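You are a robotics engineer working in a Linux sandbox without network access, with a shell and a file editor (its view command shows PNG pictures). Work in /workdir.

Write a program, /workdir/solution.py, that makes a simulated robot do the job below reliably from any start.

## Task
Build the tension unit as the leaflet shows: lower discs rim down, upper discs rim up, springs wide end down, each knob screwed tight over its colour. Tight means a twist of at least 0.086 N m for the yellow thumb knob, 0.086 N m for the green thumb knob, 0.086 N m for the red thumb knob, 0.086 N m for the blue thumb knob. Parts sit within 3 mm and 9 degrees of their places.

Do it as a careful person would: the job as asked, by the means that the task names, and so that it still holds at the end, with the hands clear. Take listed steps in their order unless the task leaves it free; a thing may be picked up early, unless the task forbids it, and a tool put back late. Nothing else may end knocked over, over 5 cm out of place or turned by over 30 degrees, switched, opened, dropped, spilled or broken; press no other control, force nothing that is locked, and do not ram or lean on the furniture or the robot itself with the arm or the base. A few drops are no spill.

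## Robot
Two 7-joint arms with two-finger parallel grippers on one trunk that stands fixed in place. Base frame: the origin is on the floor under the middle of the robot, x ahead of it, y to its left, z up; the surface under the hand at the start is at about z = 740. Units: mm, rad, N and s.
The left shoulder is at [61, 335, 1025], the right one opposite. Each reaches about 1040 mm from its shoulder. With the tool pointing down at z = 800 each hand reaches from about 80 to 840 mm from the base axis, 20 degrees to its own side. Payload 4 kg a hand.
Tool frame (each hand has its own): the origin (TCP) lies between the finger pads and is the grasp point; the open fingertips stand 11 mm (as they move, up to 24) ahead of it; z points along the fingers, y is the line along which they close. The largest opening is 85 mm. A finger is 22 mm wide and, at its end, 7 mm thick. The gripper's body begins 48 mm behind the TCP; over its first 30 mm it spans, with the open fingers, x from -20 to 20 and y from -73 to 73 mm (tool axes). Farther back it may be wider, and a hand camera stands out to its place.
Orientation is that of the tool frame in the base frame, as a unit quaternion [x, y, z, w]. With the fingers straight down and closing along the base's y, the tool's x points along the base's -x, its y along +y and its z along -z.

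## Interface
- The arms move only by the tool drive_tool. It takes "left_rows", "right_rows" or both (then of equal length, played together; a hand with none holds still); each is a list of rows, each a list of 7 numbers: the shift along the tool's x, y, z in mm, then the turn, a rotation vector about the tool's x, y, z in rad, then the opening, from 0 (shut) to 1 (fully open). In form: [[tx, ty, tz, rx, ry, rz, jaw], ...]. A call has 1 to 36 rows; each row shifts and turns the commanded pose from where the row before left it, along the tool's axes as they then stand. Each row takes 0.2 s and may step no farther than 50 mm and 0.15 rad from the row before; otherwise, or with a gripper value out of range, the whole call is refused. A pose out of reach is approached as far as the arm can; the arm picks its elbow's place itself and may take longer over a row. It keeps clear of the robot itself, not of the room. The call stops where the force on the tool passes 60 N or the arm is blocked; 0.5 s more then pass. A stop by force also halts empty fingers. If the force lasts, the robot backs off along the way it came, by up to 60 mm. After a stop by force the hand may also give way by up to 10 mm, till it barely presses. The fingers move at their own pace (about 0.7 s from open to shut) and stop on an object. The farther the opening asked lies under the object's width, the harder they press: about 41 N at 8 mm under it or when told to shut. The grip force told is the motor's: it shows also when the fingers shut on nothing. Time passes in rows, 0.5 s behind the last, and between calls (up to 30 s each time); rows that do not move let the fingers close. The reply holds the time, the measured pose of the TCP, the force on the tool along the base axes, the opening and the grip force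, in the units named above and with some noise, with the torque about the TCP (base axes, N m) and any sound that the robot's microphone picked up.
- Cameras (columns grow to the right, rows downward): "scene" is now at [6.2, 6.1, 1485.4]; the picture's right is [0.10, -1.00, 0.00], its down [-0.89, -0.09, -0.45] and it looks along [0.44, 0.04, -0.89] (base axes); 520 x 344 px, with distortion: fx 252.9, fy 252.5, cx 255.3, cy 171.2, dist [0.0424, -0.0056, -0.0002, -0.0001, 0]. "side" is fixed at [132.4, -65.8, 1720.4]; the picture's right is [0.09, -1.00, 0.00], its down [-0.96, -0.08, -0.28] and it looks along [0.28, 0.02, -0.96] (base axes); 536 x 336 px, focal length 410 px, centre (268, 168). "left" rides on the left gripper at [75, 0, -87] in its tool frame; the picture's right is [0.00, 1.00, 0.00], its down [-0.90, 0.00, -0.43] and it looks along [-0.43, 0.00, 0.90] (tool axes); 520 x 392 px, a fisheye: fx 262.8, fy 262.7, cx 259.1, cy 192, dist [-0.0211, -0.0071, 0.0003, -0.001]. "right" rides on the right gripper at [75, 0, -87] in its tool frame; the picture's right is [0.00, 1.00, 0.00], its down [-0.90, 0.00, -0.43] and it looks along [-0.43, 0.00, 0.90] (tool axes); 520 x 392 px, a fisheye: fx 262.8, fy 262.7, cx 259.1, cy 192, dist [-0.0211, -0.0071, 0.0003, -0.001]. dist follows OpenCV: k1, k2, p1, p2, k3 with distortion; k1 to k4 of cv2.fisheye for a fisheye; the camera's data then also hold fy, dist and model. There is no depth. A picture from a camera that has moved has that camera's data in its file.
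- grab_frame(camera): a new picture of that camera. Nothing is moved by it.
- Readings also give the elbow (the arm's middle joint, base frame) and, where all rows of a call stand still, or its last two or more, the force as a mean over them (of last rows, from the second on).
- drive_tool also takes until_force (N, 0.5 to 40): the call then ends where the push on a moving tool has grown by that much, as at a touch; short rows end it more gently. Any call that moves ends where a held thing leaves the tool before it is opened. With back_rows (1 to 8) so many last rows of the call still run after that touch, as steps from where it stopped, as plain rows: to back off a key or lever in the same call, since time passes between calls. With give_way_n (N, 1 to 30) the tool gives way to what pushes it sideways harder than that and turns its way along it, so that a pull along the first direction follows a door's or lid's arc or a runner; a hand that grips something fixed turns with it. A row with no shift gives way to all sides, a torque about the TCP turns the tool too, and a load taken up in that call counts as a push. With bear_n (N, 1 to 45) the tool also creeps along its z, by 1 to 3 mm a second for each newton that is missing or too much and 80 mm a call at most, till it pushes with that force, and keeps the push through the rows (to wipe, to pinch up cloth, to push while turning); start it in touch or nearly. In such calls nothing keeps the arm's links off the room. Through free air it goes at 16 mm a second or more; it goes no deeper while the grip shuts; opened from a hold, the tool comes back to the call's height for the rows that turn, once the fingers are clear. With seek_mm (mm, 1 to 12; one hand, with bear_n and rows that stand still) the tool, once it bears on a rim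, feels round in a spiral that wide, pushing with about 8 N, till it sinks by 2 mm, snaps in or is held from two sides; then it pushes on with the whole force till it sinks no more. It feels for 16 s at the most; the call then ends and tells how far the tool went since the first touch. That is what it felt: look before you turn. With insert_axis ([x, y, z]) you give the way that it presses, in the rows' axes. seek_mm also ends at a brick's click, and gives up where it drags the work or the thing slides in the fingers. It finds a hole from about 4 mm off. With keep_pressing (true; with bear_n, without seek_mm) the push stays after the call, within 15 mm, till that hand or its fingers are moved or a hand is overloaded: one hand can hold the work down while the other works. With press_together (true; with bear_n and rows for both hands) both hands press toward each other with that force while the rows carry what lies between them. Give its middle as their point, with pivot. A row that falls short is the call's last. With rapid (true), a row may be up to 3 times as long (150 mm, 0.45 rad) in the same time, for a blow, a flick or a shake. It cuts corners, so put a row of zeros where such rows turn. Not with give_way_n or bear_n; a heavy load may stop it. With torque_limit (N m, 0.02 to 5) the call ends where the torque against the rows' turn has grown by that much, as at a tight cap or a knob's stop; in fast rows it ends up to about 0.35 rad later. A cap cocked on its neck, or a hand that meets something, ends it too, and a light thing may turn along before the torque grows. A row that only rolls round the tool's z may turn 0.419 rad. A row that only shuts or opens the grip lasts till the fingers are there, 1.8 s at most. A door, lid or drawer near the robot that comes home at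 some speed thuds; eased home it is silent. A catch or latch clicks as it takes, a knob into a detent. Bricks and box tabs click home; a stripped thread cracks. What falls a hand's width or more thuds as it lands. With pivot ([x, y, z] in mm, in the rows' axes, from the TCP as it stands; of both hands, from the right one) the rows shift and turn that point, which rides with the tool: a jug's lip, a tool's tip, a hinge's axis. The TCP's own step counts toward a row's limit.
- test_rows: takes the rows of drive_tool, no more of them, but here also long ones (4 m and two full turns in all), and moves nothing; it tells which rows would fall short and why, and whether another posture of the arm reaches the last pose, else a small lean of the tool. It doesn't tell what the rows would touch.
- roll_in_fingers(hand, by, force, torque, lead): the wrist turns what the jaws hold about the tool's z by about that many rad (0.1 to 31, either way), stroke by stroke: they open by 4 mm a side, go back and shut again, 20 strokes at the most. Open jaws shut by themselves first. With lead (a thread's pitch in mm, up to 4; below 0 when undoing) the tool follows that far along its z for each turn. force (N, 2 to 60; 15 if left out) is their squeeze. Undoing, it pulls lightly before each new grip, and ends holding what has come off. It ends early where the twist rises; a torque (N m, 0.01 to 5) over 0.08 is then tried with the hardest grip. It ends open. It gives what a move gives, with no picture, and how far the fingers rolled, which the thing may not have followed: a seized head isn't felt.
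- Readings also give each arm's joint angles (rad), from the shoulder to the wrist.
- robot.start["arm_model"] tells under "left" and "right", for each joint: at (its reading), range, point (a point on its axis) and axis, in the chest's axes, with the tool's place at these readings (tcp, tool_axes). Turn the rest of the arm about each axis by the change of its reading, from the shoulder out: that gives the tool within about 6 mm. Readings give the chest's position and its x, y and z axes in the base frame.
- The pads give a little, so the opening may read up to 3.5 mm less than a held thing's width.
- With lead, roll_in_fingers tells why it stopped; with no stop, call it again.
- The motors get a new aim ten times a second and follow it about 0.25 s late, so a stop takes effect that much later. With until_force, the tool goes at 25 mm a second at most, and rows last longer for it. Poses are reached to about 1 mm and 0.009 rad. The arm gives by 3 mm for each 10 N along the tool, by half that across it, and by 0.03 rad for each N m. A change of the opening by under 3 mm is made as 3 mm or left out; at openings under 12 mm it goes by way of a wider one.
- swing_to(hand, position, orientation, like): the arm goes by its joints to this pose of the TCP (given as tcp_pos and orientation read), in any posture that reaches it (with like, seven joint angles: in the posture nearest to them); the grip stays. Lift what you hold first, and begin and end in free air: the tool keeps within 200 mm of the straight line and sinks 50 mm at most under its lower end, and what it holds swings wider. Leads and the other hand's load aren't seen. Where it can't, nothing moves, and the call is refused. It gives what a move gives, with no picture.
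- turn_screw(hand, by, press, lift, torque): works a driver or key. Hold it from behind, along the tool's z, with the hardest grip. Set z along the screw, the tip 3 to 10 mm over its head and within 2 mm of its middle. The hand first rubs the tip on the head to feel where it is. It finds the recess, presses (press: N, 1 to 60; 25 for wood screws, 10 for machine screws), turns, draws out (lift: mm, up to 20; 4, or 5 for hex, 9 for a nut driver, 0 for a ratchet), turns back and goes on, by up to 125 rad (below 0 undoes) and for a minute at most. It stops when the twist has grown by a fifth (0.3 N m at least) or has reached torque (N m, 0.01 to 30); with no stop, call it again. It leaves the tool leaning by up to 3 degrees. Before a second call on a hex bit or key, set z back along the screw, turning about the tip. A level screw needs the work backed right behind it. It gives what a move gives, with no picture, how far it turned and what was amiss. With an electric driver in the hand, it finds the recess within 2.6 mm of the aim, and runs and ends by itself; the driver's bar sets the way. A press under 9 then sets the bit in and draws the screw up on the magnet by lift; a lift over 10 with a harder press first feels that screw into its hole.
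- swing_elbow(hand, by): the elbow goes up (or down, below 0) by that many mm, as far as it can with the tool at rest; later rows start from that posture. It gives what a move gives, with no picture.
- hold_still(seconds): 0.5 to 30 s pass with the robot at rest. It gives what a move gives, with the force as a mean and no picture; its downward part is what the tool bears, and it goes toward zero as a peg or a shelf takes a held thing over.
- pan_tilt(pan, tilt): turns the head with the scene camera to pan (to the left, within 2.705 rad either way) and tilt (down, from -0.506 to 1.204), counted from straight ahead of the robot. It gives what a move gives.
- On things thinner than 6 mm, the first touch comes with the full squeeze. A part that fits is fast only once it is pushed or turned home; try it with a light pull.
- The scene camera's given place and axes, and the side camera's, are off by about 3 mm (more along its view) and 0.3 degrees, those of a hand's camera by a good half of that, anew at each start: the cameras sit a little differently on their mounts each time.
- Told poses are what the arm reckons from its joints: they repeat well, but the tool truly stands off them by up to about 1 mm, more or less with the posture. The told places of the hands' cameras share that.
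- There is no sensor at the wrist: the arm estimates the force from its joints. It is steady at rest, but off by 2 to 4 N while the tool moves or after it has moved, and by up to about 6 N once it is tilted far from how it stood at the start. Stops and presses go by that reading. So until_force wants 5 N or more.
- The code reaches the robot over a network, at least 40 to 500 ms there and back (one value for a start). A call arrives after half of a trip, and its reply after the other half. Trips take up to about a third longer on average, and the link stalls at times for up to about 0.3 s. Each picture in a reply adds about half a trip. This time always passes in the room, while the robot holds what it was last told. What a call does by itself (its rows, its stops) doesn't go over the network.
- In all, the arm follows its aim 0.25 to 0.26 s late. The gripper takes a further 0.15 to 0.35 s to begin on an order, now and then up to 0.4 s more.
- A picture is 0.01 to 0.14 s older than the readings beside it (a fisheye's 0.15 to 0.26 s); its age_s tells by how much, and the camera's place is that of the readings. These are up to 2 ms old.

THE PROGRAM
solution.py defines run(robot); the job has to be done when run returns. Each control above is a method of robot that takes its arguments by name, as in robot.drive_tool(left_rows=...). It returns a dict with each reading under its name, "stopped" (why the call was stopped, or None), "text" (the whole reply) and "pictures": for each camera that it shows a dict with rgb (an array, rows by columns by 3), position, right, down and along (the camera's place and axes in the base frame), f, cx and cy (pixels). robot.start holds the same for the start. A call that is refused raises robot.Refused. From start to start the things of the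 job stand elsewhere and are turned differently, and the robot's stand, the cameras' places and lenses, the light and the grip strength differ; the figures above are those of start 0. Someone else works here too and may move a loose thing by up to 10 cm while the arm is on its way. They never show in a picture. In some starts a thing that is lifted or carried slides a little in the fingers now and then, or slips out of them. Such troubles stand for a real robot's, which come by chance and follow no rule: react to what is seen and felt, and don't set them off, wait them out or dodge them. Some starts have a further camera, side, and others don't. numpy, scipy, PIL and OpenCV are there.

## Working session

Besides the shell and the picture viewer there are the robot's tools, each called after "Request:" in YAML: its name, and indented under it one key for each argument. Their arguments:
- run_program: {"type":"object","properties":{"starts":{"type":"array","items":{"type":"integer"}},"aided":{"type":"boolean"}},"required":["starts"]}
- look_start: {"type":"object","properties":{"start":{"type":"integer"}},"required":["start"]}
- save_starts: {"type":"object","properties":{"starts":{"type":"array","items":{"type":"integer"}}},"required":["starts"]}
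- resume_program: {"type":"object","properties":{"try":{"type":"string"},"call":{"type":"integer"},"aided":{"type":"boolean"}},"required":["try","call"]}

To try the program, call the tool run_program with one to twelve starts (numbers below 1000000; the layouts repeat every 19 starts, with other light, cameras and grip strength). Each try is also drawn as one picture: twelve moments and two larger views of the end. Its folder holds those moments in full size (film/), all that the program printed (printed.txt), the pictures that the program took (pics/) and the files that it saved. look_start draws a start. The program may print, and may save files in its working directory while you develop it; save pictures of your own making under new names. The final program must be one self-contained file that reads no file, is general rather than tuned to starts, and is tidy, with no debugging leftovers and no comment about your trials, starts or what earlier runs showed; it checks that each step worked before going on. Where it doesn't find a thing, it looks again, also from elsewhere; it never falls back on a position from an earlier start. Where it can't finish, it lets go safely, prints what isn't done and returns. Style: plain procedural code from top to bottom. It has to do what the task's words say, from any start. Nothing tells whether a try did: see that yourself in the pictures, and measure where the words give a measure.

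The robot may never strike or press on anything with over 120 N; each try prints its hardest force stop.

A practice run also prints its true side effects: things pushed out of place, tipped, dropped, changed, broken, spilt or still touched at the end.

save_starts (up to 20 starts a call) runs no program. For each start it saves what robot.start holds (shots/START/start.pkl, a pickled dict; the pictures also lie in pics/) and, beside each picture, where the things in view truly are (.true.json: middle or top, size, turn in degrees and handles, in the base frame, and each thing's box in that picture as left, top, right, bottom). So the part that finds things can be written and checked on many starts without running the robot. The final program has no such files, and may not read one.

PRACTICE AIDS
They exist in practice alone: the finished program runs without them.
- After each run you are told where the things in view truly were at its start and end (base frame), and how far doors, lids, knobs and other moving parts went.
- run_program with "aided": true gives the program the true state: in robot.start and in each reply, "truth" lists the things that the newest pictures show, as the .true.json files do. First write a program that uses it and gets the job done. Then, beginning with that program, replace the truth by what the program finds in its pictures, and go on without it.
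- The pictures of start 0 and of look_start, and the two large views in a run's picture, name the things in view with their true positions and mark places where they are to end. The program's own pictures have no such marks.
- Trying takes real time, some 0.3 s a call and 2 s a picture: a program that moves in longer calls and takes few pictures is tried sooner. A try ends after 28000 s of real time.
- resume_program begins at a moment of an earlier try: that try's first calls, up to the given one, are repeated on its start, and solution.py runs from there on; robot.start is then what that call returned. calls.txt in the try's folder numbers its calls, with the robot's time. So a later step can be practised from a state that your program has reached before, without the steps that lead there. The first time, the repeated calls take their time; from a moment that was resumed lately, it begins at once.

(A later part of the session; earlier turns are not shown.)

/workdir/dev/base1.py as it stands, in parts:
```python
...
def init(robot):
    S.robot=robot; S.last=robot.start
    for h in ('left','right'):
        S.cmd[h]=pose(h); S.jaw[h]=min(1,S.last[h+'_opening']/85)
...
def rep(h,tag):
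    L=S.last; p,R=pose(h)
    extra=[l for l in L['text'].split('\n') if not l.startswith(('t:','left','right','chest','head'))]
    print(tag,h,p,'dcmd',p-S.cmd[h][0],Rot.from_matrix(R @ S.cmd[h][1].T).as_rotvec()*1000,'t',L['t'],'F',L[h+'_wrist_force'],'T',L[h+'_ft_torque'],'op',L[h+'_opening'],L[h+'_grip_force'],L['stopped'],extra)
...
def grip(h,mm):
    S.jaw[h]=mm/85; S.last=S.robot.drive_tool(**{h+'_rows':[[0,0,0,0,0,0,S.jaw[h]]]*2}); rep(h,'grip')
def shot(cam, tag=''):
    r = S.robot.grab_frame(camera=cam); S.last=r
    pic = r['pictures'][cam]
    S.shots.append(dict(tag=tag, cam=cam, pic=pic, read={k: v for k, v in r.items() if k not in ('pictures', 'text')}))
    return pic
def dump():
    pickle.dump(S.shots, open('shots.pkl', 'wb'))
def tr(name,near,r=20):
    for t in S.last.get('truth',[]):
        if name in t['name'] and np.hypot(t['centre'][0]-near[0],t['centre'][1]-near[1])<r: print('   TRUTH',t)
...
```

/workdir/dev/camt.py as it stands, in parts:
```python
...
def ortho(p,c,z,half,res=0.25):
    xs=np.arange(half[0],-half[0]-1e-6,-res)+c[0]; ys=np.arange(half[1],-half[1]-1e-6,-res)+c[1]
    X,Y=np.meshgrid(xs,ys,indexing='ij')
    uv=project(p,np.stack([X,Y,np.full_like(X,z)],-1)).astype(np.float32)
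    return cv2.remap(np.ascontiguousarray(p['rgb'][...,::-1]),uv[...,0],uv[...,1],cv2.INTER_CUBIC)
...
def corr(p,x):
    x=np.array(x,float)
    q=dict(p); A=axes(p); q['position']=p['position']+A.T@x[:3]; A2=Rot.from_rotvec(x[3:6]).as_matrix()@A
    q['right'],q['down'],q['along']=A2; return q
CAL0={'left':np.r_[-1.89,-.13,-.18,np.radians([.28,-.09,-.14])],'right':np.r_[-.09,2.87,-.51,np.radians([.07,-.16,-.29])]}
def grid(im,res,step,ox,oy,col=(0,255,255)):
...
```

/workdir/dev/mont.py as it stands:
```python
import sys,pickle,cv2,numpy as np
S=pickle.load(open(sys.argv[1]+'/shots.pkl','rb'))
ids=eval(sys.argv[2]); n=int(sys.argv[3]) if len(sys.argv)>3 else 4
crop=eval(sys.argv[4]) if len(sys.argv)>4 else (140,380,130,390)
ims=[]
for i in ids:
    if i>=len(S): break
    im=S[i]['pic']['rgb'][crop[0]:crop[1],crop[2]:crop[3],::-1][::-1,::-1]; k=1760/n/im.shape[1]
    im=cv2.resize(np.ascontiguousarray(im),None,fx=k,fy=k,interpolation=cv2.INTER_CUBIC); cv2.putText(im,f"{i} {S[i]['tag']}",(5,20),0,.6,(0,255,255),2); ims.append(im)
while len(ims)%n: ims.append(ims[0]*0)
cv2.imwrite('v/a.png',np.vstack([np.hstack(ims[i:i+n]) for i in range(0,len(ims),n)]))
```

View /workdir/v/a.png

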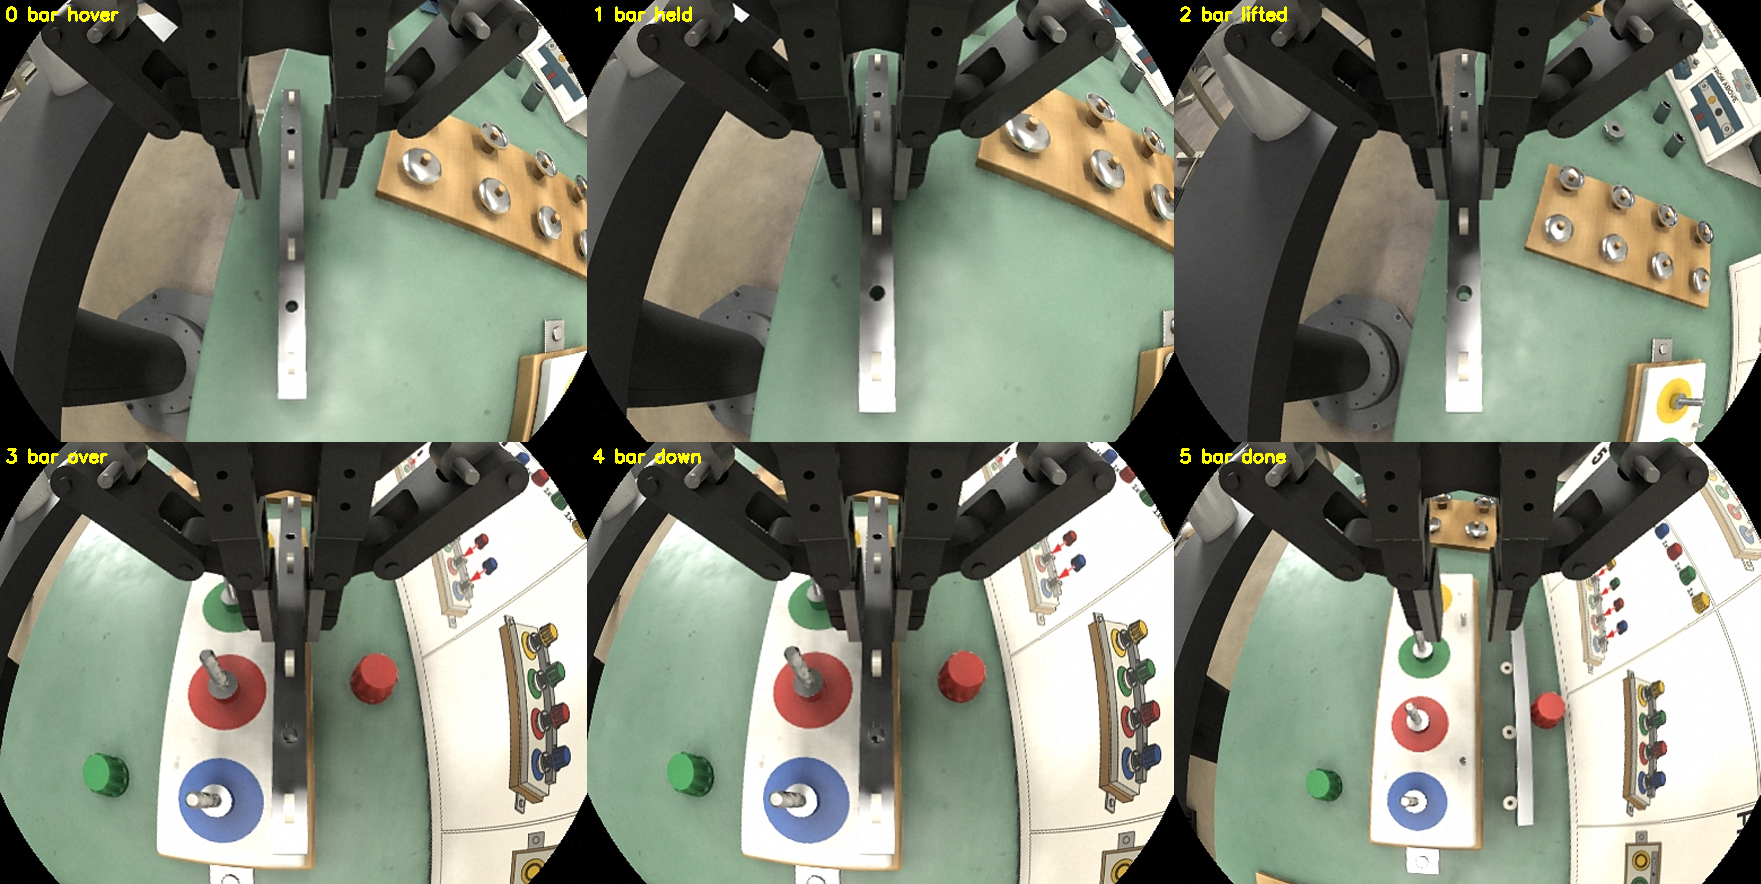

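```bash
cd /workdir; cat > dev/t6.py <<'E'
import sys; sys.path.insert(0,'dev')
from camt import *
S=pickle.load(open('runs/005_start0/shots.pkl','rb')); P=[corr(s['pic'],CAL0[s['cam']]) for s in S]
S2=pickle.load(open('runs/004_start0/shots.pkl','rb')); Q=[corr(s['pic'],CAL0[s['cam']]) for s in S2]
def O(p,c,z,h=7): 
    im=ortho(p,c,z,(h,h),.05); im=(255*(im/255.)**.8).astype(np.uint8); return grid(im,.05,1,h*20,h*20)
a=(547.6,-62.7); b=(547.6,41.3)
r1=[O(P[3],a,S[3]['read']['left_tcp_pos'][2]-16),O(P[3],b,S[3]['read']['left_tcp_pos'][2]-16),O(P[4],a,792),O(P[4],b,792),O(P[5],a,782),O(P[5],b,782)]
r2=[O(Q[6],a,782),O(Q[6],b,782),O(Q[8],a,782),O(Q[8],b,782),O(Q[1],b,782),O(Q[2],a,782)]
r3=[O(Q[6],a,768),O(Q[6],b,768),O(Q[8],a,768),O(Q[8],b,768),O(Q[1],b,768),O(Q[2],a,768)]
r4=[O(P[4],(517.62,-88.7),768,21)[::3,::3],O(P[4],(517.62,-36.7),768,21)[::3,::3],O(P[5],(517.62,-88.7),768,21)[::3,::3],O(P[5],(517.62,-36.7),768,21)[::3,::3],O(P[1],(335+52*np.cos(np.radians(-80.8)),173+52*np.sin(np.radians(-80.8))),750),O(P[1],(335-52*np.cos(np.radians(-80.8)),173-52*np.sin(np.radians(-80.8))),750)]
cv2.imwrite('v/a.png',np.vstack([np.hstack(r) for r in (r1,r2,r3,r4)]))
E
python3 dev/t6.py
```

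```text
Traceback (most recent call last):
  File "/workdir/dev/t6.py", line 8, in <module>
    r1=[O(P[3],a,S[3]['read']['left_tcp_pos'][2]-16),O(P[3],b,S[3]['read']['left_tcp_pos'][2]-16),O(P[4],a,792),O(P[4],b,792),O(P[5],a,782),O(P[5],b,782)]
                 ~~~~~~~~~~~~^^^^^^^^^^^^^^^^
KeyError: 'left_tcp_pos'
```

View /workdir/v/a.png

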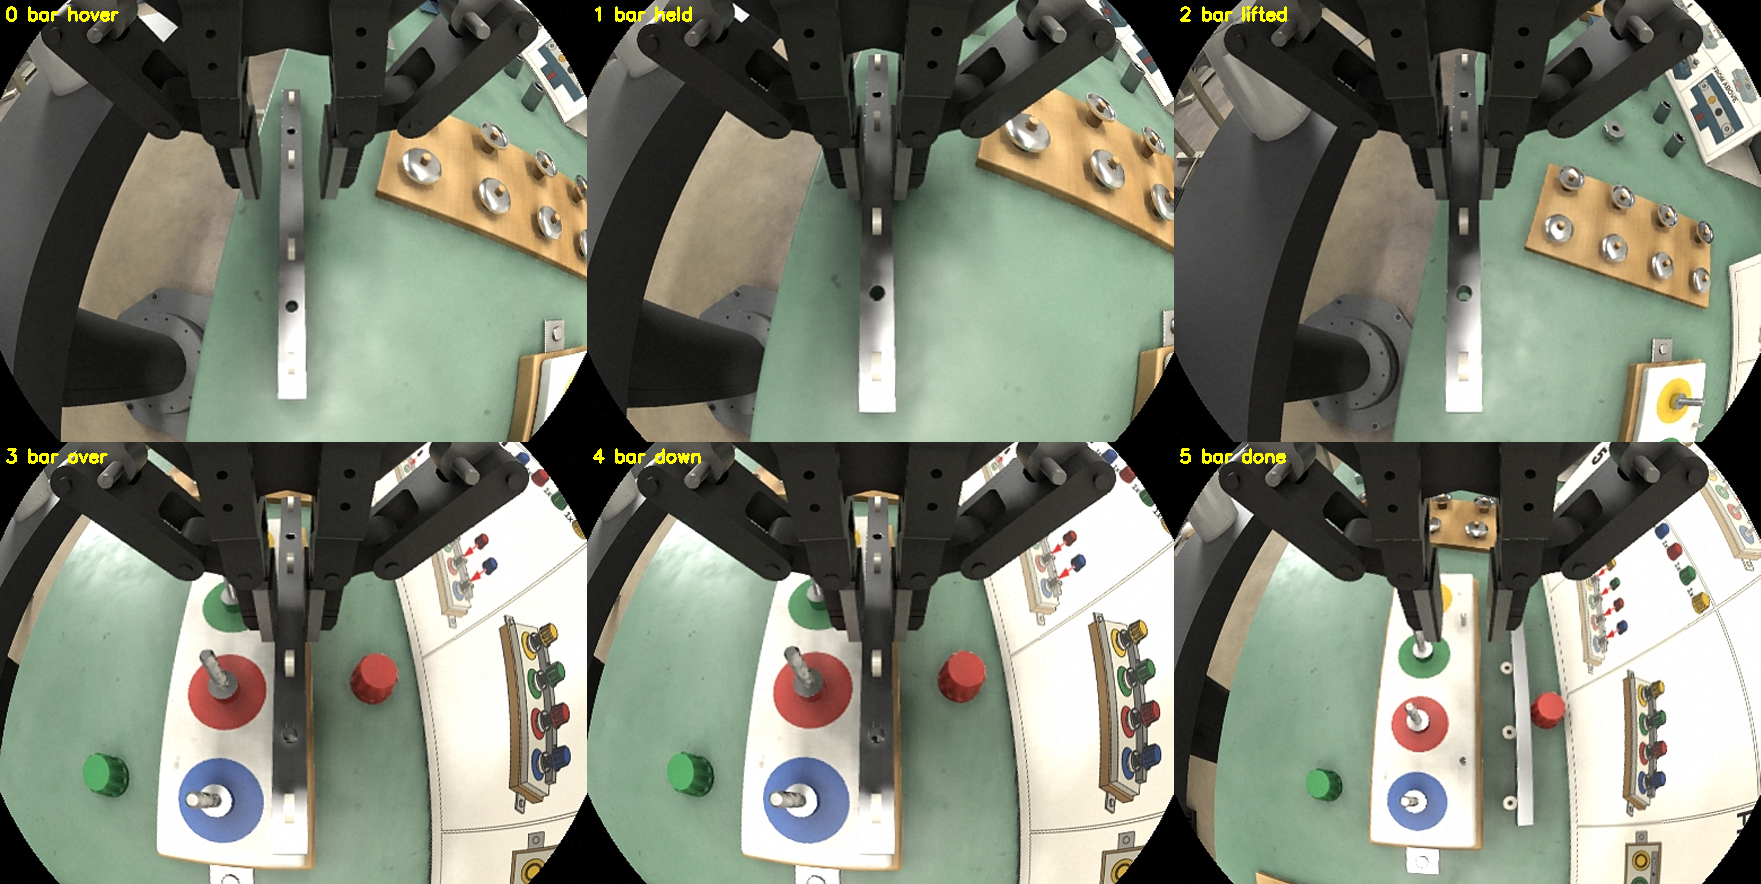

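```bash
cd /workdir; python3 -c "
import pickle
S=pickle.load(open('runs/005_start0/shots.pkl','rb')); print({k:v for k,v in S[3]['read'].items() if k!='truth'})"; sed -i "s/S\[3\]\['read'\]\['left_tcp_pos'\]\[2\]-16/794.2/g" dev/t6.py; python3 dev/t6.py
```

```text
{'stopped': None, 'taken': ''}
```

View /workdir/v/a.png

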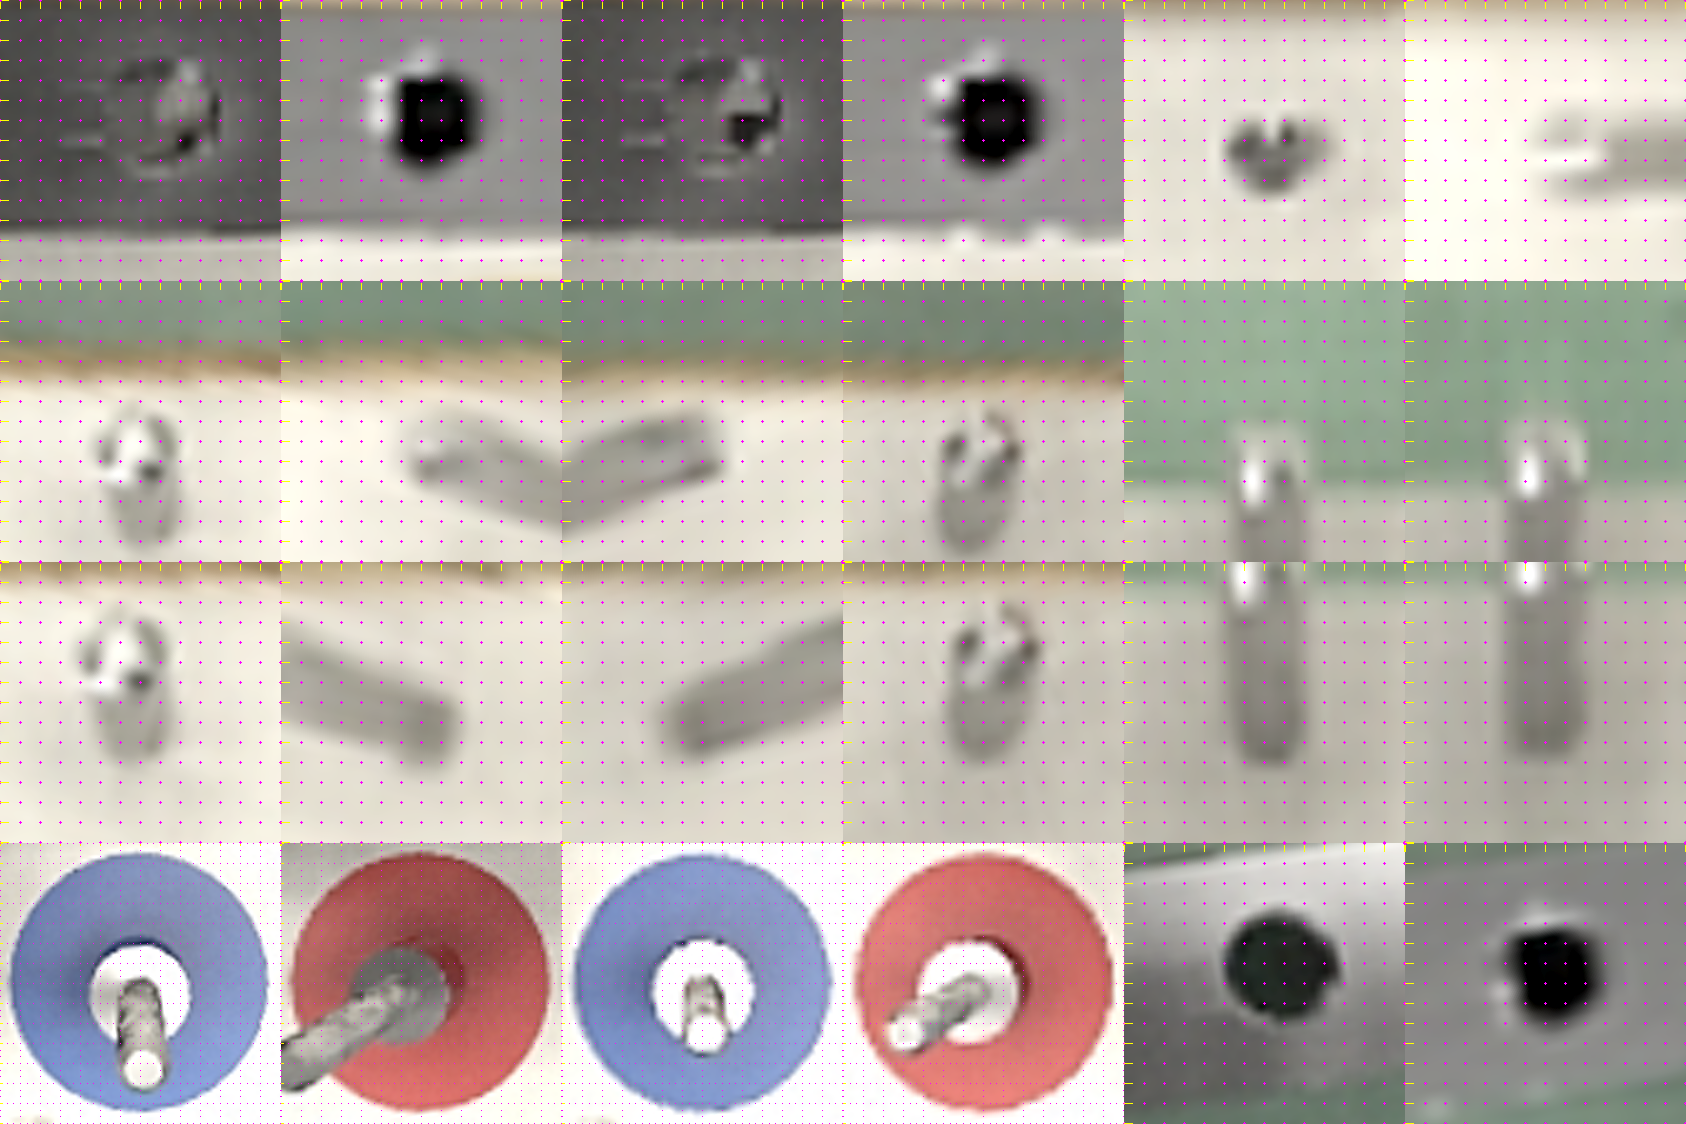

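```bash
cd /workdir; python3 dev/mont.py runs/005_start0 "[6,8,9,10,11,12,14,15,16,17,18,20,21,22,23,24,25,26,27,28]" 5 "(150,310,180,340)"; tail -3 runs/005_start0/calls.txt; cat > dev/e4.py <<'E'
def run(robot):
    h='right'
    S.robot=robot
    S.last=robot.hold_still(seconds=.5); robot.start.update(S.last); init(robot); S.jaw[h]=0
    xy=(517,16)
    try:
        rep(h,'start')
        for k in range(8):
            S.last=robot.roll_in_fingers(hand=h,by=6.28,lead=1.0,torque=0.12); rep(h,'roll'); shot(h,'roll'); tr('knob',xy); tr('spring',xy)
    finally: dump()
E
cat dev/base1.py dev/e4.py > solution.py
```

```text
124 149.3 s grab_frame
125 150.9 s drive_tool
126 151.1 s grab_frame
```

View /workdir/v/a.png

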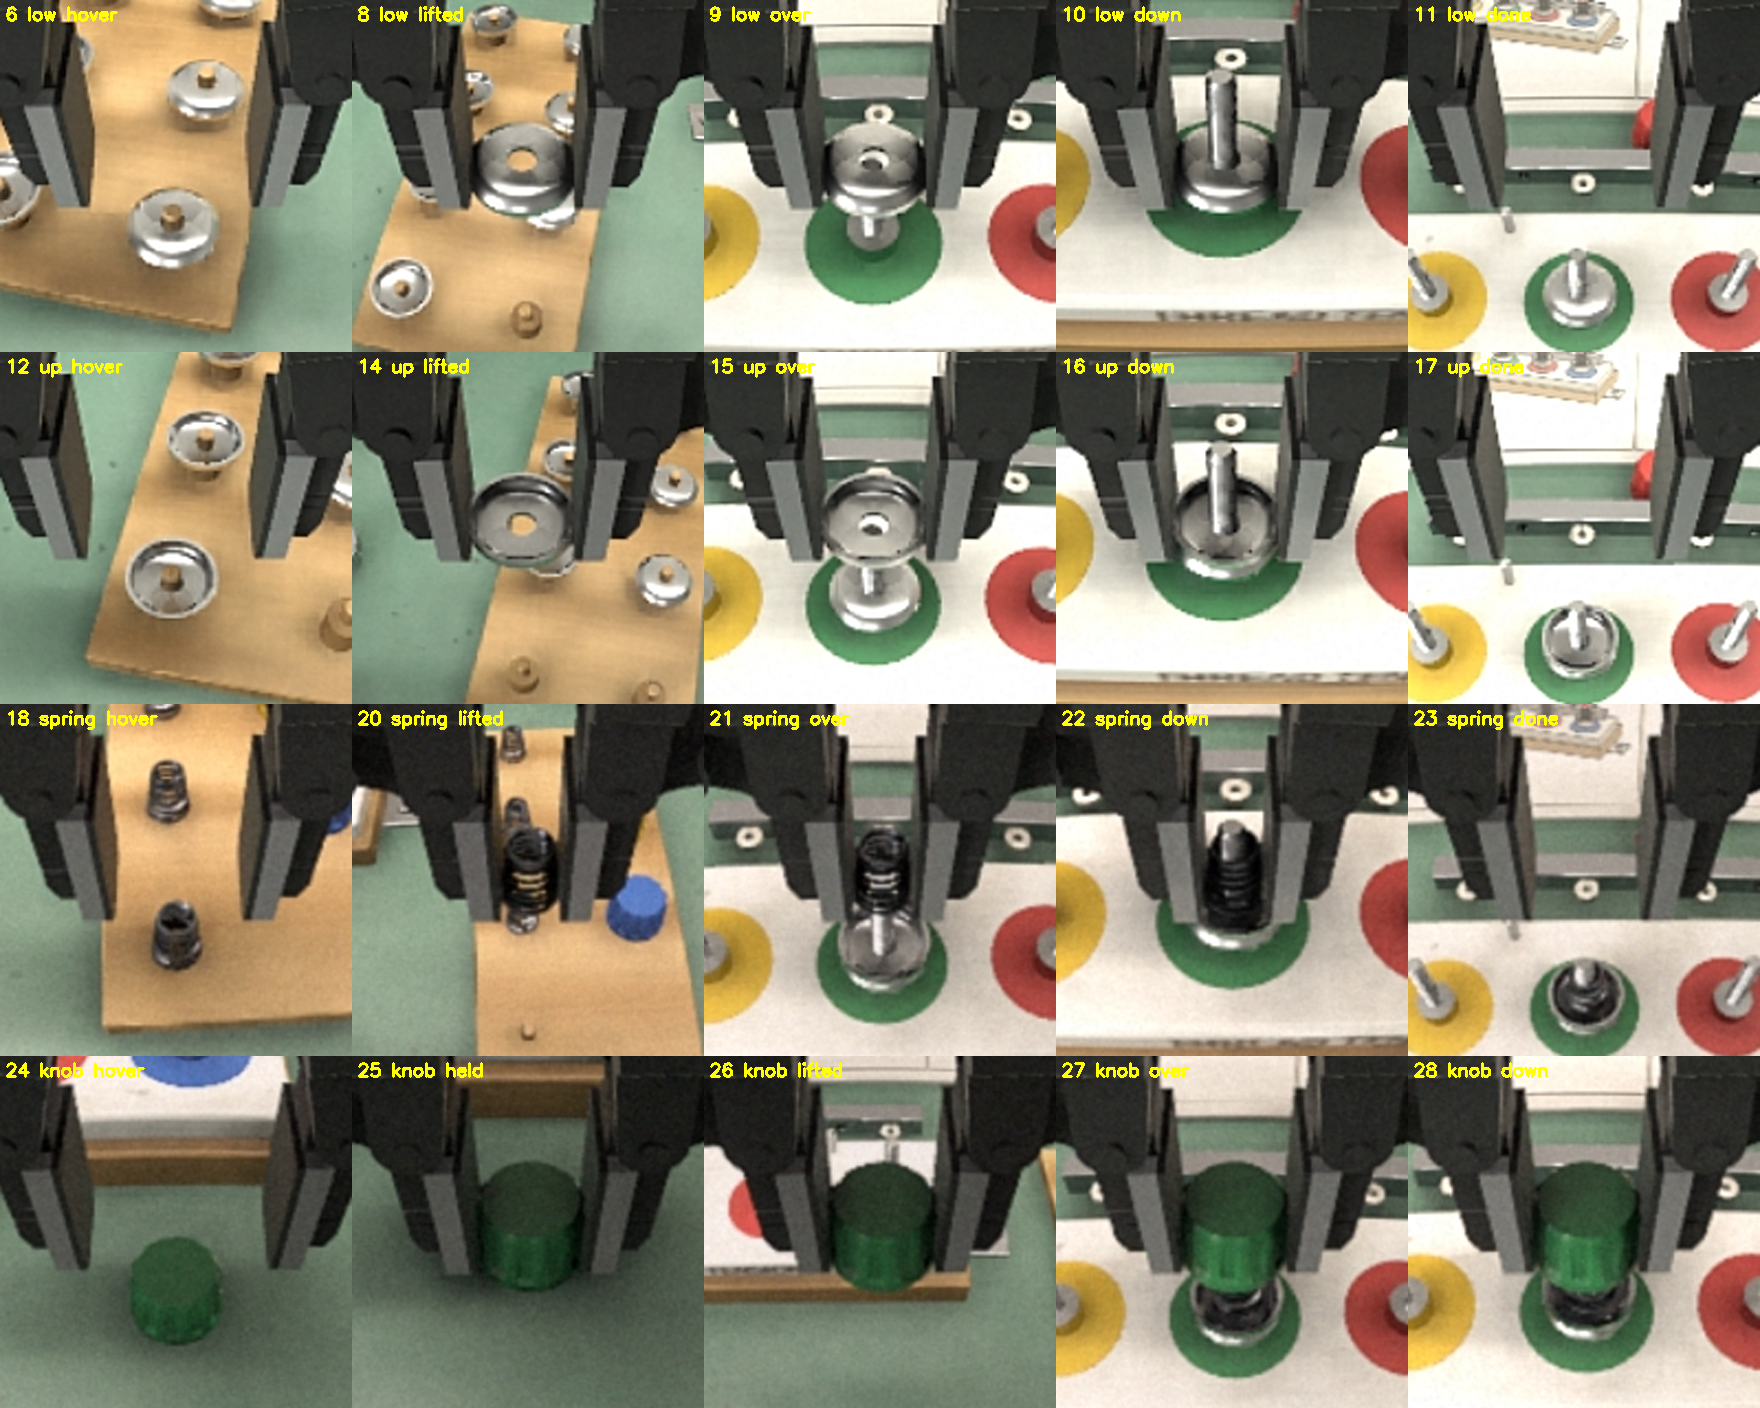

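Request:
resume_program:
  try: "runs/005_start0"
  call: 125
  aided: true

```text
start 0: the program ran to its end; ended at 362 s after 17 calls; force stops 0; side effects: none; picture: runs/006_start0/film.png
truly, at the start (base frame, mm): eyelet bar middle [335.0, 173.0, 750.0], turned -81.0 degrees; tension disc middle [406.0, 208.0, 758.0], turned 78.0 degrees; tension disc middle [416.0, 257.0, 761.0], turned 78.0 degrees; tension spring middle [392.0, -196.0, 757.0], turned -87.0 degrees; tension disc middle [457.0, 198.0, 758.0], turned 78.0 degrees; tension disc middle [467.0, 246.0, 761.0], turned 78.0 degrees; tension spring middle [444.0, -194.0, 757.0], turned -87.0 degrees; tension disc middle [508.0, 187.0, 758.0], turned 78.0 degrees; tension disc middle [518.0, 236.0, 761.0], turned 78.0 degrees; tension spring middle [496.0, -191.0, 757.0], turned -87.0 degrees; tension disc middle [559.0, 177.0, 758.0], turned 78.0 degrees; tension disc middle [569.0, 226.0, 761.0], turned 78.0 degrees; tension spring middle [548.0, -189.0, 757.0], turned -87.0 degrees; yellow thumb knob middle [498.0, -241.0, 757.0], turned -87.0 degrees; green thumb knob middle [440.0, -83.0, 749.0], turned -175.0 degrees; red thumb knob middle [595.0, -21.0, 749.0], turned -179.0 degrees
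truly, at the end (base frame, mm): eyelet bar middle [585.0, -11.0, 746.0], turned -91.0 degrees; tension disc middle [517.0, 16.0, 775.0], turned 78.0 degrees; tension disc middle [517.0, 16.0, 780.0], turned 78.0 degrees; tension spring middle [517.0, 15.0, 788.0], turned -86.0 degrees; tension disc middle [457.0, 197.0, 758.0], turned 79.0 degrees; tension disc middle [466.0, 246.0, 761.0], turned 79.0 degrees; tension spring middle [444.0, -194.0, 757.0], turned -87.0 degrees; tension disc middle [508.0, 187.0, 758.0], turned 79.0 degrees; tension disc middle [517.0, 236.0, 761.0], turned 79.0 degrees; tension spring middle [496.0, -191.0, 757.0], turned -87.0 degrees; tension disc middle [559.0, 177.0, 758.0], turned 79.0 degrees; tension disc middle [568.0, 226.0, 761.0], turned 79.0 degrees; tension spring middle [548.0, -189.0, 757.0], turned -87.0 degrees; yellow thumb knob middle [498.0, -241.0, 757.0], turned -87.0 degrees; green thumb knob middle [517.0, 16.0, 806.0], turned 164.0 degrees; red thumb knob middle [610.0, -21.0, 749.0], turned -176.0 degrees
rokes: 4']
   TRUTH {'name': 'green thumb knob', 'centre': [517.0, 16.0, 808.0], 'size': [26.0, 24.0, 18.0], 'yaw': -180.0, 'tilt': 0, 'foot_top_z': [799.0, 817.0]}
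   TRUTH {'name': 'tension spring', 'centre': [517.0, 15.0, 788.0], 'size': [15.0, 15.0, 18.0], 'yaw': -86.0, 'tilt': 0, 'foot_top_z': [779.0, 797.0]}
roll right [516.7  15.4 827.1] dcmd [ 0.  -0.8 -2.8] [  -12.64    37.67 -3141.33] t 305.3 F [1.8, -1.7, 0.6] T [0.1, 0.19, -0.05] op 35.5 0.0 None ['fingers rolled: 6.283', 'strokes: 4']
   TRUTH {'name': 'green thumb knob', 'centre': [517.0, 16.0, 807.0], 'size': [26.0, 24.0, 18.0], 'yaw': -180.0, 'tilt': 0, 'foot_top_z': [798.0, 816.0]}
   TRUTH {'name': 'tension spring', 'centre': [517.0, 15.0, 788.0], 'size': [15.0, 15.0, 18.0], 'yaw': -86.0, 'tilt': 0, 'foot_top_z': [779.0, 797.0]}
roll right [517.3  15.6 826.9] dcmd [ 0.6 -0.6 -3. ] [  -18.94    47.08 -3141.17] t 337.2 F [0.0, -1.2, 2.5] T [0.1, -0.05, 0.07] op 35.5 0.1 None ['fingers rolled: 6.283', 'strokes: 4']
   TRUTH {'name': 'green thumb knob', 'centre': [517.0, 16.0, 806.0], 'size': [26.0, 24.0, 18.0], 'yaw': -180.0, 'tilt': 0, 'foot_top_z': [797.0, 815.0]}
   TRUTH {'name': 'tension spring', 'centre': [517.0, 15.0, 788.0], 'size': [15.0, 15.0, 18.0], 'yaw': -86.0, 'tilt': 0, 'foot_top_z': [779.0, 797.0]}
roll right [517.2  15.6 827. ] dcmd [ 0.5 -0.6 -2.9] [  23.86  -32.24 2914.94] t 349.7 F [-1.6, -2.1, 0.7] T [0.21, -0.4, 0.04] op 35.5 0.1 the twist at the wrist rose to the torque asked for ['fingers rolled: 0.035', 'strokes: 2', 'stopped: the twist at the wrist rose to the torque asked for']
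   TRUTH {'name': 'green thumb knob', 'centre': [517.0, 16.0, 806.0], 'size': [26.0, 24.0, 18.0], 'yaw': 166.0, 'tilt': 0, 'foot_top_z': [797.0, 815.0]}
   TRUTH {'name': 'tension spring', 'centre': [517.0, 15.0, 788.0], 'size': [15.0, 15.0, 18.0], 'yaw': -86.0, 'tilt': 0, 'foot_top_z': [779.0, 797.0]}
roll right [517.3  15.7 827.1] dcmd [ 0.6 -0.5 -2.8] [  26.58  -29.02 2880.72] t 361.8 F [1.1, -2.8, -0.8] T [0.26, 0.13, 0.08] op 35.5 0.0 the twist at the wrist rose to the torque asked for ['fingers rolled: 0.035', 'strokes: 2', 'stopped: the twist at the wrist rose to the torque asked for']
   TRUTH {'name': 'green thumb knob', 'centre': [517.0, 16.0, 806.0], 'size': [26.0, 24.0, 18.0], 'yaw': 164.0, 'tilt': 0, 'foot_top_z': [797.0, 815.0]}
   TRUTH {'name': 'tension spring', 'centre': [517.0, 15.0, 788.0], 'size': [15.0, 15.0, 18.0], 'yaw': -86.0, 'tilt': 0, 'foot_top_z': [779.0, 797.0]}
```

```bash
cd /workdir; grep -v spring runs/006_start0/printed.txt | cut -c1-330 | sed 's/.size.: \[[^]]*\], //'
```

```text
start right [516.7  16.2 829.9] dcmd [0. 0. 0.] [0. 0. 0.] t 152.1 F [0.5, -1.3, 0.7] T [-0.03, 0.04, 0.02] op 23.9 40.2 None []
roll right [517.   15.9 828.6] dcmd [ 0.3 -0.3 -1.3] [   -6.29     9.41 -3139.57] t 174.8 F [-0.7, -1.8, 0.8] T [0.17, -0.24, 0.0] op 35.9 0.2 None ['fingers rolled: 6.283', 'strokes: 3']
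   TRUTH {'name': 'green thumb knob', 'centre': [517.0, 16.0, 811.0], 'yaw': -179.0, 'tilt': 0, 'foot_top_z': [802.0, 820.0]}
roll right [517.4  15.8 828.3] dcmd [ 0.7 -0.4 -1.6] [   -9.47    21.97 -3141.5 ] t 207.0 F [-1.7, 0.7, -0.5] T [-0.24, -0.35, 0.04] op 35.5 0.2 None ['fingers rolled: 6.283', 'strokes: 4']
   TRUTH {'name': 'green thumb knob', 'centre': [517.0, 16.0, 810.0], 'yaw': -180.0, 'tilt': 0, 'foot_top_z': [801.0, 819.0]}
roll right [517.2  15.7 827.5] dcmd [ 0.5 -0.5 -2.4] [   -9.49    31.39 -3141.42] t 239.4 F [0.8, -0.8, 0.0] T [0.08, -0.02, -0.08] op 35.9 0.0 None ['fingers rolled: 6.283', 'strokes: 4']
   TRUTH {'name': 'green thumb knob', 'centre': [517.0, 16.0, 809.0], 'yaw': -180.0, 'tilt': 0, 'foot_top_z': [800.0, 818.0]}
roll right [517.   15.6 827.5] dcmd [ 0.3 -0.6 -2.4] [  12.63  -34.51 3139.39] t 271.9 F [-0.4, -2.0, 0.1] T [0.26, -0.17, 0.06] op 35.5 0.1 None ['fingers rolled: 6.283', 'strokes: 4']
   TRUTH {'name': 'green thumb knob', 'centre': [517.0, 16.0, 808.0], 'yaw': -180.0, 'tilt': 0, 'foot_top_z': [799.0, 817.0]}
roll right [516.7  15.4 827.1] dcmd [ 0.  -0.8 -2.8] [  -12.64    37.67 -3141.33] t 305.3 F [1.8, -1.7, 0.6] T [0.1, 0.19, -0.05] op 35.5 0.0 None ['fingers rolled: 6.283', 'strokes: 4']
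   TRUTH {'name': 'green thumb knob', 'centre': [517.0, 16.0, 807.0], 'yaw': -180.0, 'tilt': 0, 'foot_top_z': [798.0, 816.0]}
roll right [517.3  15.6 826.9] dcmd [ 0.6 -0.6 -3. ] [  -18.94    47.08 -3141.17] t 337.2 F [0.0, -1.2, 2.5] T [0.1, -0.05, 0.07] op 35.5 0.1 None ['fingers rolled: 6.283', 'strokes: 4']
   TRUTH {'name': 'green thumb knob', 'centre': [517.0, 16.0, 806.0], 'yaw': -180.0, 'tilt': 0, 'foot_top_z': [797.0, 815.0]}
roll right [517.2  15.6 827. ] dcmd [ 0.5 -0.6 -2.9] [  23.86  -32.24 2914.94] t 349.7 F [-1.6, -2.1, 0.7] T [0.21, -0.4, 0.04] op 35.5 0.1 the twist at the wrist rose to the torque asked for ['fingers rolled: 0.035', 'strokes: 2', 'stopped: the twist at the wrist rose to the torque asked for']
   TRUTH {'name': 'green thumb knob', 'centre': [517.0, 16.0, 806.0], 'yaw': 166.0, 'tilt': 0, 'foot_top_z': [797.0, 815.0]}
roll right [517.3  15.7 827.1] dcmd [ 0.6 -0.5 -2.8] [  26.58  -29.02 2880.72] t 361.8 F [1.1, -2.8, -0.8] T [0.26, 0.13, 0.08] op 35.5 0.0 the twist at the wrist rose to the torque asked for ['fingers rolled: 0.035', 'strokes: 2', 'stopped: the twist at the wrist rose to the torque asked for']
   TRUTH {'name': 'green thumb knob', 'centre': [517.0, 16.0, 806.0], 'yaw': 164.0, 'tilt': 0, 'foot_top_z': [797.0, 815.0]}
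```

```bash
cd /workdir; tail -9 runs/006_start0/calls.txt; cat > dev/e5.py <<'E'
def run(robot):
    h='right'
    S.robot=robot
    S.last=robot.hold_still(seconds=.5); robot.start.update(S.last); init(robot)
    xy=(517,16)
    def ky():
        return [ (t['yaw'],t['foot_top_z']) for t in S.last['truth'] if 'green' in t['name']]
    try:
        print(S.last['text'])
        grip(h,0)
        S.last=robot.drive_tool(right_rows=[[0,0,0,0,0,-.1,0]]*5)
        for k in range(60):
            S.last=robot.drive_tool(right_rows=[[0,0,0,0,0,.03,0]]+[[0,0,0,0,0,0,0]]*3); L=S.last
            extra=[l for l in L['text'].split('\n') if not l.startswith(('t:','left','right','chest','head'))]
            print(k,round(.03*(k+1)-.5,2),L[h+'_joint angles'][6],L[h+'_ft_torque'],L[h+'_wrist_force'],L[h+'_opening'],extra,ky())
            if k%6==5: shot(h); print(ky())
    finally: dump()
E
cat dev/base1.py dev/e5.py > solution.py
```

```text
134 272.1 s grab_frame
135 305.3 s roll_in_fingers
136 305.4 s grab_frame
137 337.2 s roll_in_fingers
138 337.4 s grab_frame
139 349.7 s roll_in_fingers
140 349.9 s grab_frame
141 361.8 s roll_in_fingers
142 362.0 s grab_frame
```

Request:
resume_program:
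  try: "runs/006_start0"
  call: 135
  aided: true

```text
start 0: the program ran to its end; ended at 401 s after 73 calls; force stops 0; side effects: tu knob1 is still touched; picture: runs/007_start0/film.png
truly, at the start (base frame, mm): eyelet bar middle [335.0, 173.0, 750.0], turned -81.0 degrees; tension disc middle [406.0, 208.0, 758.0], turned 78.0 degrees; tension disc middle [416.0, 257.0, 761.0], turned 78.0 degrees; tension spring middle [392.0, -196.0, 757.0], turned -87.0 degrees; tension disc middle [457.0, 198.0, 758.0], turned 78.0 degrees; tension disc middle [467.0, 246.0, 761.0], turned 78.0 degrees; tension spring middle [444.0, -194.0, 757.0], turned -87.0 degrees; tension disc middle [508.0, 187.0, 758.0], turned 78.0 degrees; tension disc middle [518.0, 236.0, 761.0], turned 78.0 degrees; tension spring middle [496.0, -191.0, 757.0], turned -87.0 degrees; tension disc middle [559.0, 177.0, 758.0], turned 78.0 degrees; tension disc middle [569.0, 226.0, 761.0], turned 78.0 degrees; tension spring middle [548.0, -189.0, 757.0], turned -87.0 degrees; yellow thumb knob middle [498.0, -241.0, 757.0], turned -87.0 degrees; green thumb knob middle [440.0, -83.0, 749.0], turned -175.0 degrees; red thumb knob middle [595.0, -21.0, 749.0], turned -179.0 degrees
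truly, at the end (base frame, mm): eyelet bar middle [585.0, -11.0, 746.0], turned -91.0 degrees; tension disc middle [517.0, 16.0, 775.0], turned 78.0 degrees; tension disc middle [517.0, 16.0, 780.0], turned 78.0 degrees; tension spring middle [517.0, 15.0, 788.0], turned -86.0 degrees; tension disc middle [457.0, 197.0, 758.0], turned 79.0 degrees; tension disc middle [466.0, 246.0, 761.0], turned 79.0 degrees; tension spring middle [444.0, -194.0, 757.0], turned -87.0 degrees; tension disc middle [508.0, 187.0, 758.0], turned 79.0 degrees; tension disc middle [517.0, 236.0, 761.0], turned 79.0 degrees; tension spring middle [496.0, -191.0, 757.0], turned -87.0 degrees; tension disc middle [559.0, 177.0, 758.0], turned 79.0 degrees; tension disc middle [568.0, 226.0, 761.0], turned 79.0 degrees; tension spring middle [548.0, -189.0, 757.0], turned -87.0 degrees; yellow thumb knob middle [498.0, -241.0, 757.0], turned -87.0 degrees; green thumb knob middle [517.0, 16.0, 807.0], turned 106.0 degrees; red thumb knob middle [610.0, -21.0, 749.0], turned -176.0 degrees
[0.14, 0.01, 0.16] [0.8, 1.4, 0.7] 23.6 [] [(152.0, [798.0, 816.0])]
33 0.52 -1.059 [0.25, 0.34, 0.14] [3.0, 1.4, -0.2] 23.6 [] [(150.0, [798.0, 816.0])]
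34 0.55 -1.086 [0.03, -0.08, 0.13] [0.8, 2.0, 0.8] 23.6 [] [(149.0, [798.0, 816.0])]
35 0.58 -1.112 [0.0, -0.15, 0.01] [0.3, 2.4, 0.5] 23.6 [] [(147.0, [798.0, 816.0])]
[(147.0, [798.0, 816.0])]
36 0.61 -1.133 [0.02, -0.39, 0.09] [-0.8, 2.1, 0.4] 23.6 [] [(145.0, [798.0, 816.0])]
37 0.64 -1.159 [0.24, 0.07, 0.13] [0.6, 1.2, -0.2] 23.6 [] [(143.0, [798.0, 816.0])]
38 0.67 -1.187 [0.42, 0.05, 0.17] [0.6, -0.3, 0.3] 23.6 [] [(142.0, [798.0, 816.0])]
39 0.7 -1.211 [0.31, 0.0, 0.06] [0.9, 0.1, 1.2] 23.6 [] [(140.0, [798.0, 816.0])]
40 0.73 -1.234 [0.21, -0.18, 0.02] [0.3, 1.1, 0.1] 23.6 [] [(138.0, [798.0, 816.0])]
41 0.76 -1.26 [0.04, -0.11, 0.09] [0.4, 1.8, 2.2] 23.6 [] [(136.0, [798.0, 816.0])]
[(136.0, [798.0, 816.0])]
42 0.79 -1.286 [0.46, 0.04, 0.08] [0.8, -0.9, 1.7] 23.6 [] [(135.0, [798.0, 816.0])]
43 0.82 -1.312 [0.08, 0.41, -0.05] [3.2, 1.4, 0.4] 23.6 [] [(133.0, [798.0, 816.0])]
44 0.85 -1.333 [-0.25, 0.18, 0.03] [2.4, 2.9, 0.0] 23.6 [] [(131.0, [798.0, 816.0])]
45 0.88 -1.36 [0.13, 0.02, 0.03] [0.7, 1.6, 0.8] 23.6 [] [(129.0, [798.0, 816.0])]
46 0.91 -1.386 [0.29, -0.33, 0.05] [-0.8, 1.4, 0.0] 23.6 [] [(128.0, [798.0, 816.0])]
47 0.94 -1.41 [-0.13, -0.26, 0.12] [-0.5, 3.0, 0.6] 23.6 [] [(126.0, [798.0, 816.0])]
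[(126.0, [798.0, 816.0])]
48 0.97 -1.431 [-0.11, 0.09, 0.01] [1.7, 3.4, -1.6] 23.6 [] [(125.0, [798.0, 816.0])]
49 1.0 -1.461 [0.3, 0.17, 0.07] [1.6, 1.2, -1.7] 23.6 [] [(123.0, [798.0, 816.0])]
50 1.03 -1.485 [0.28, 0.17, -0.01] [1.1, 0.1, -0.7] 23.6 [] [(121.0, [798.0, 816.0])]
51 1.06 -1.51 [0.39, 0.04, -0.06] [1.0, 0.6, -1.4] 23.6 [] [(119.0, [798.0, 816.0])]
52 1.09 -1.536 [0.42, -0.02, -0.02] [0.7, 0.2, -0.3] 23.6 [] [(118.0, [798.0, 816.0])]
53 1.12 -1.562 [0.27, -0.11, 0.14] [-1.1, 1.1, 0.8] 23.6 [] [(116.0, [798.0, 816.0])]
[(116.0, [798.0, 816.0])]
54 1.15 -1.588 [0.6, -0.33, 0.02] [-1.1, -0.2, 0.3] 23.6 [] [(114.0, [798.0, 816.0])]
55 1.18 -1.614 [0.16, -0.3, 0.08] [-0.2, 1.6, -0.8] 23.6 [] [(112.0, [798.0, 816.0])]
56 1.21 -1.637 [0.38, -0.31, -0.04] [0.0, -0.3, -0.7] 23.6 [] [(111.0, [798.0, 816.0])]
57 1.24 -1.66 [0.13, -0.11, -0.04] [-0.2, 1.5, 1.0] 23.6 [] [(109.0, [798.0, 816.0])]
58 1.27 -1.688 [0.34, 0.09, 0.0] [0.9, -0.1, -1.0] 23.6 [] [(107.0, [798.0, 816.0])]
59 1.3 -1.709 [0.08, -0.05, -0.01] [0.6, 2.0, -0.3] 23.6 [] [(106.0, [798.0, 816.0])]
[(106.0, [798.0, 816.0])]
```

```bash
cd /workdir; sed -i "s/print(k,round(.03\*(k+1)-.5,2),L\[h+'_joint angles'\]\[6\],.*/print(k,round(.03*(k+1)-.5,2),L[h+'_ft_torque'][2],L[h+'_wrist_force'][2],L[h+'_opening'],extra,ky(),np.degrees(np.arctan2(*(-pose(h)[1][[1,0],0]))).round(1))/; /k%6==5/d" dev/e5.py; cat dev/base1.py dev/e5.py > solution.py
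```

```text
(no output)
```

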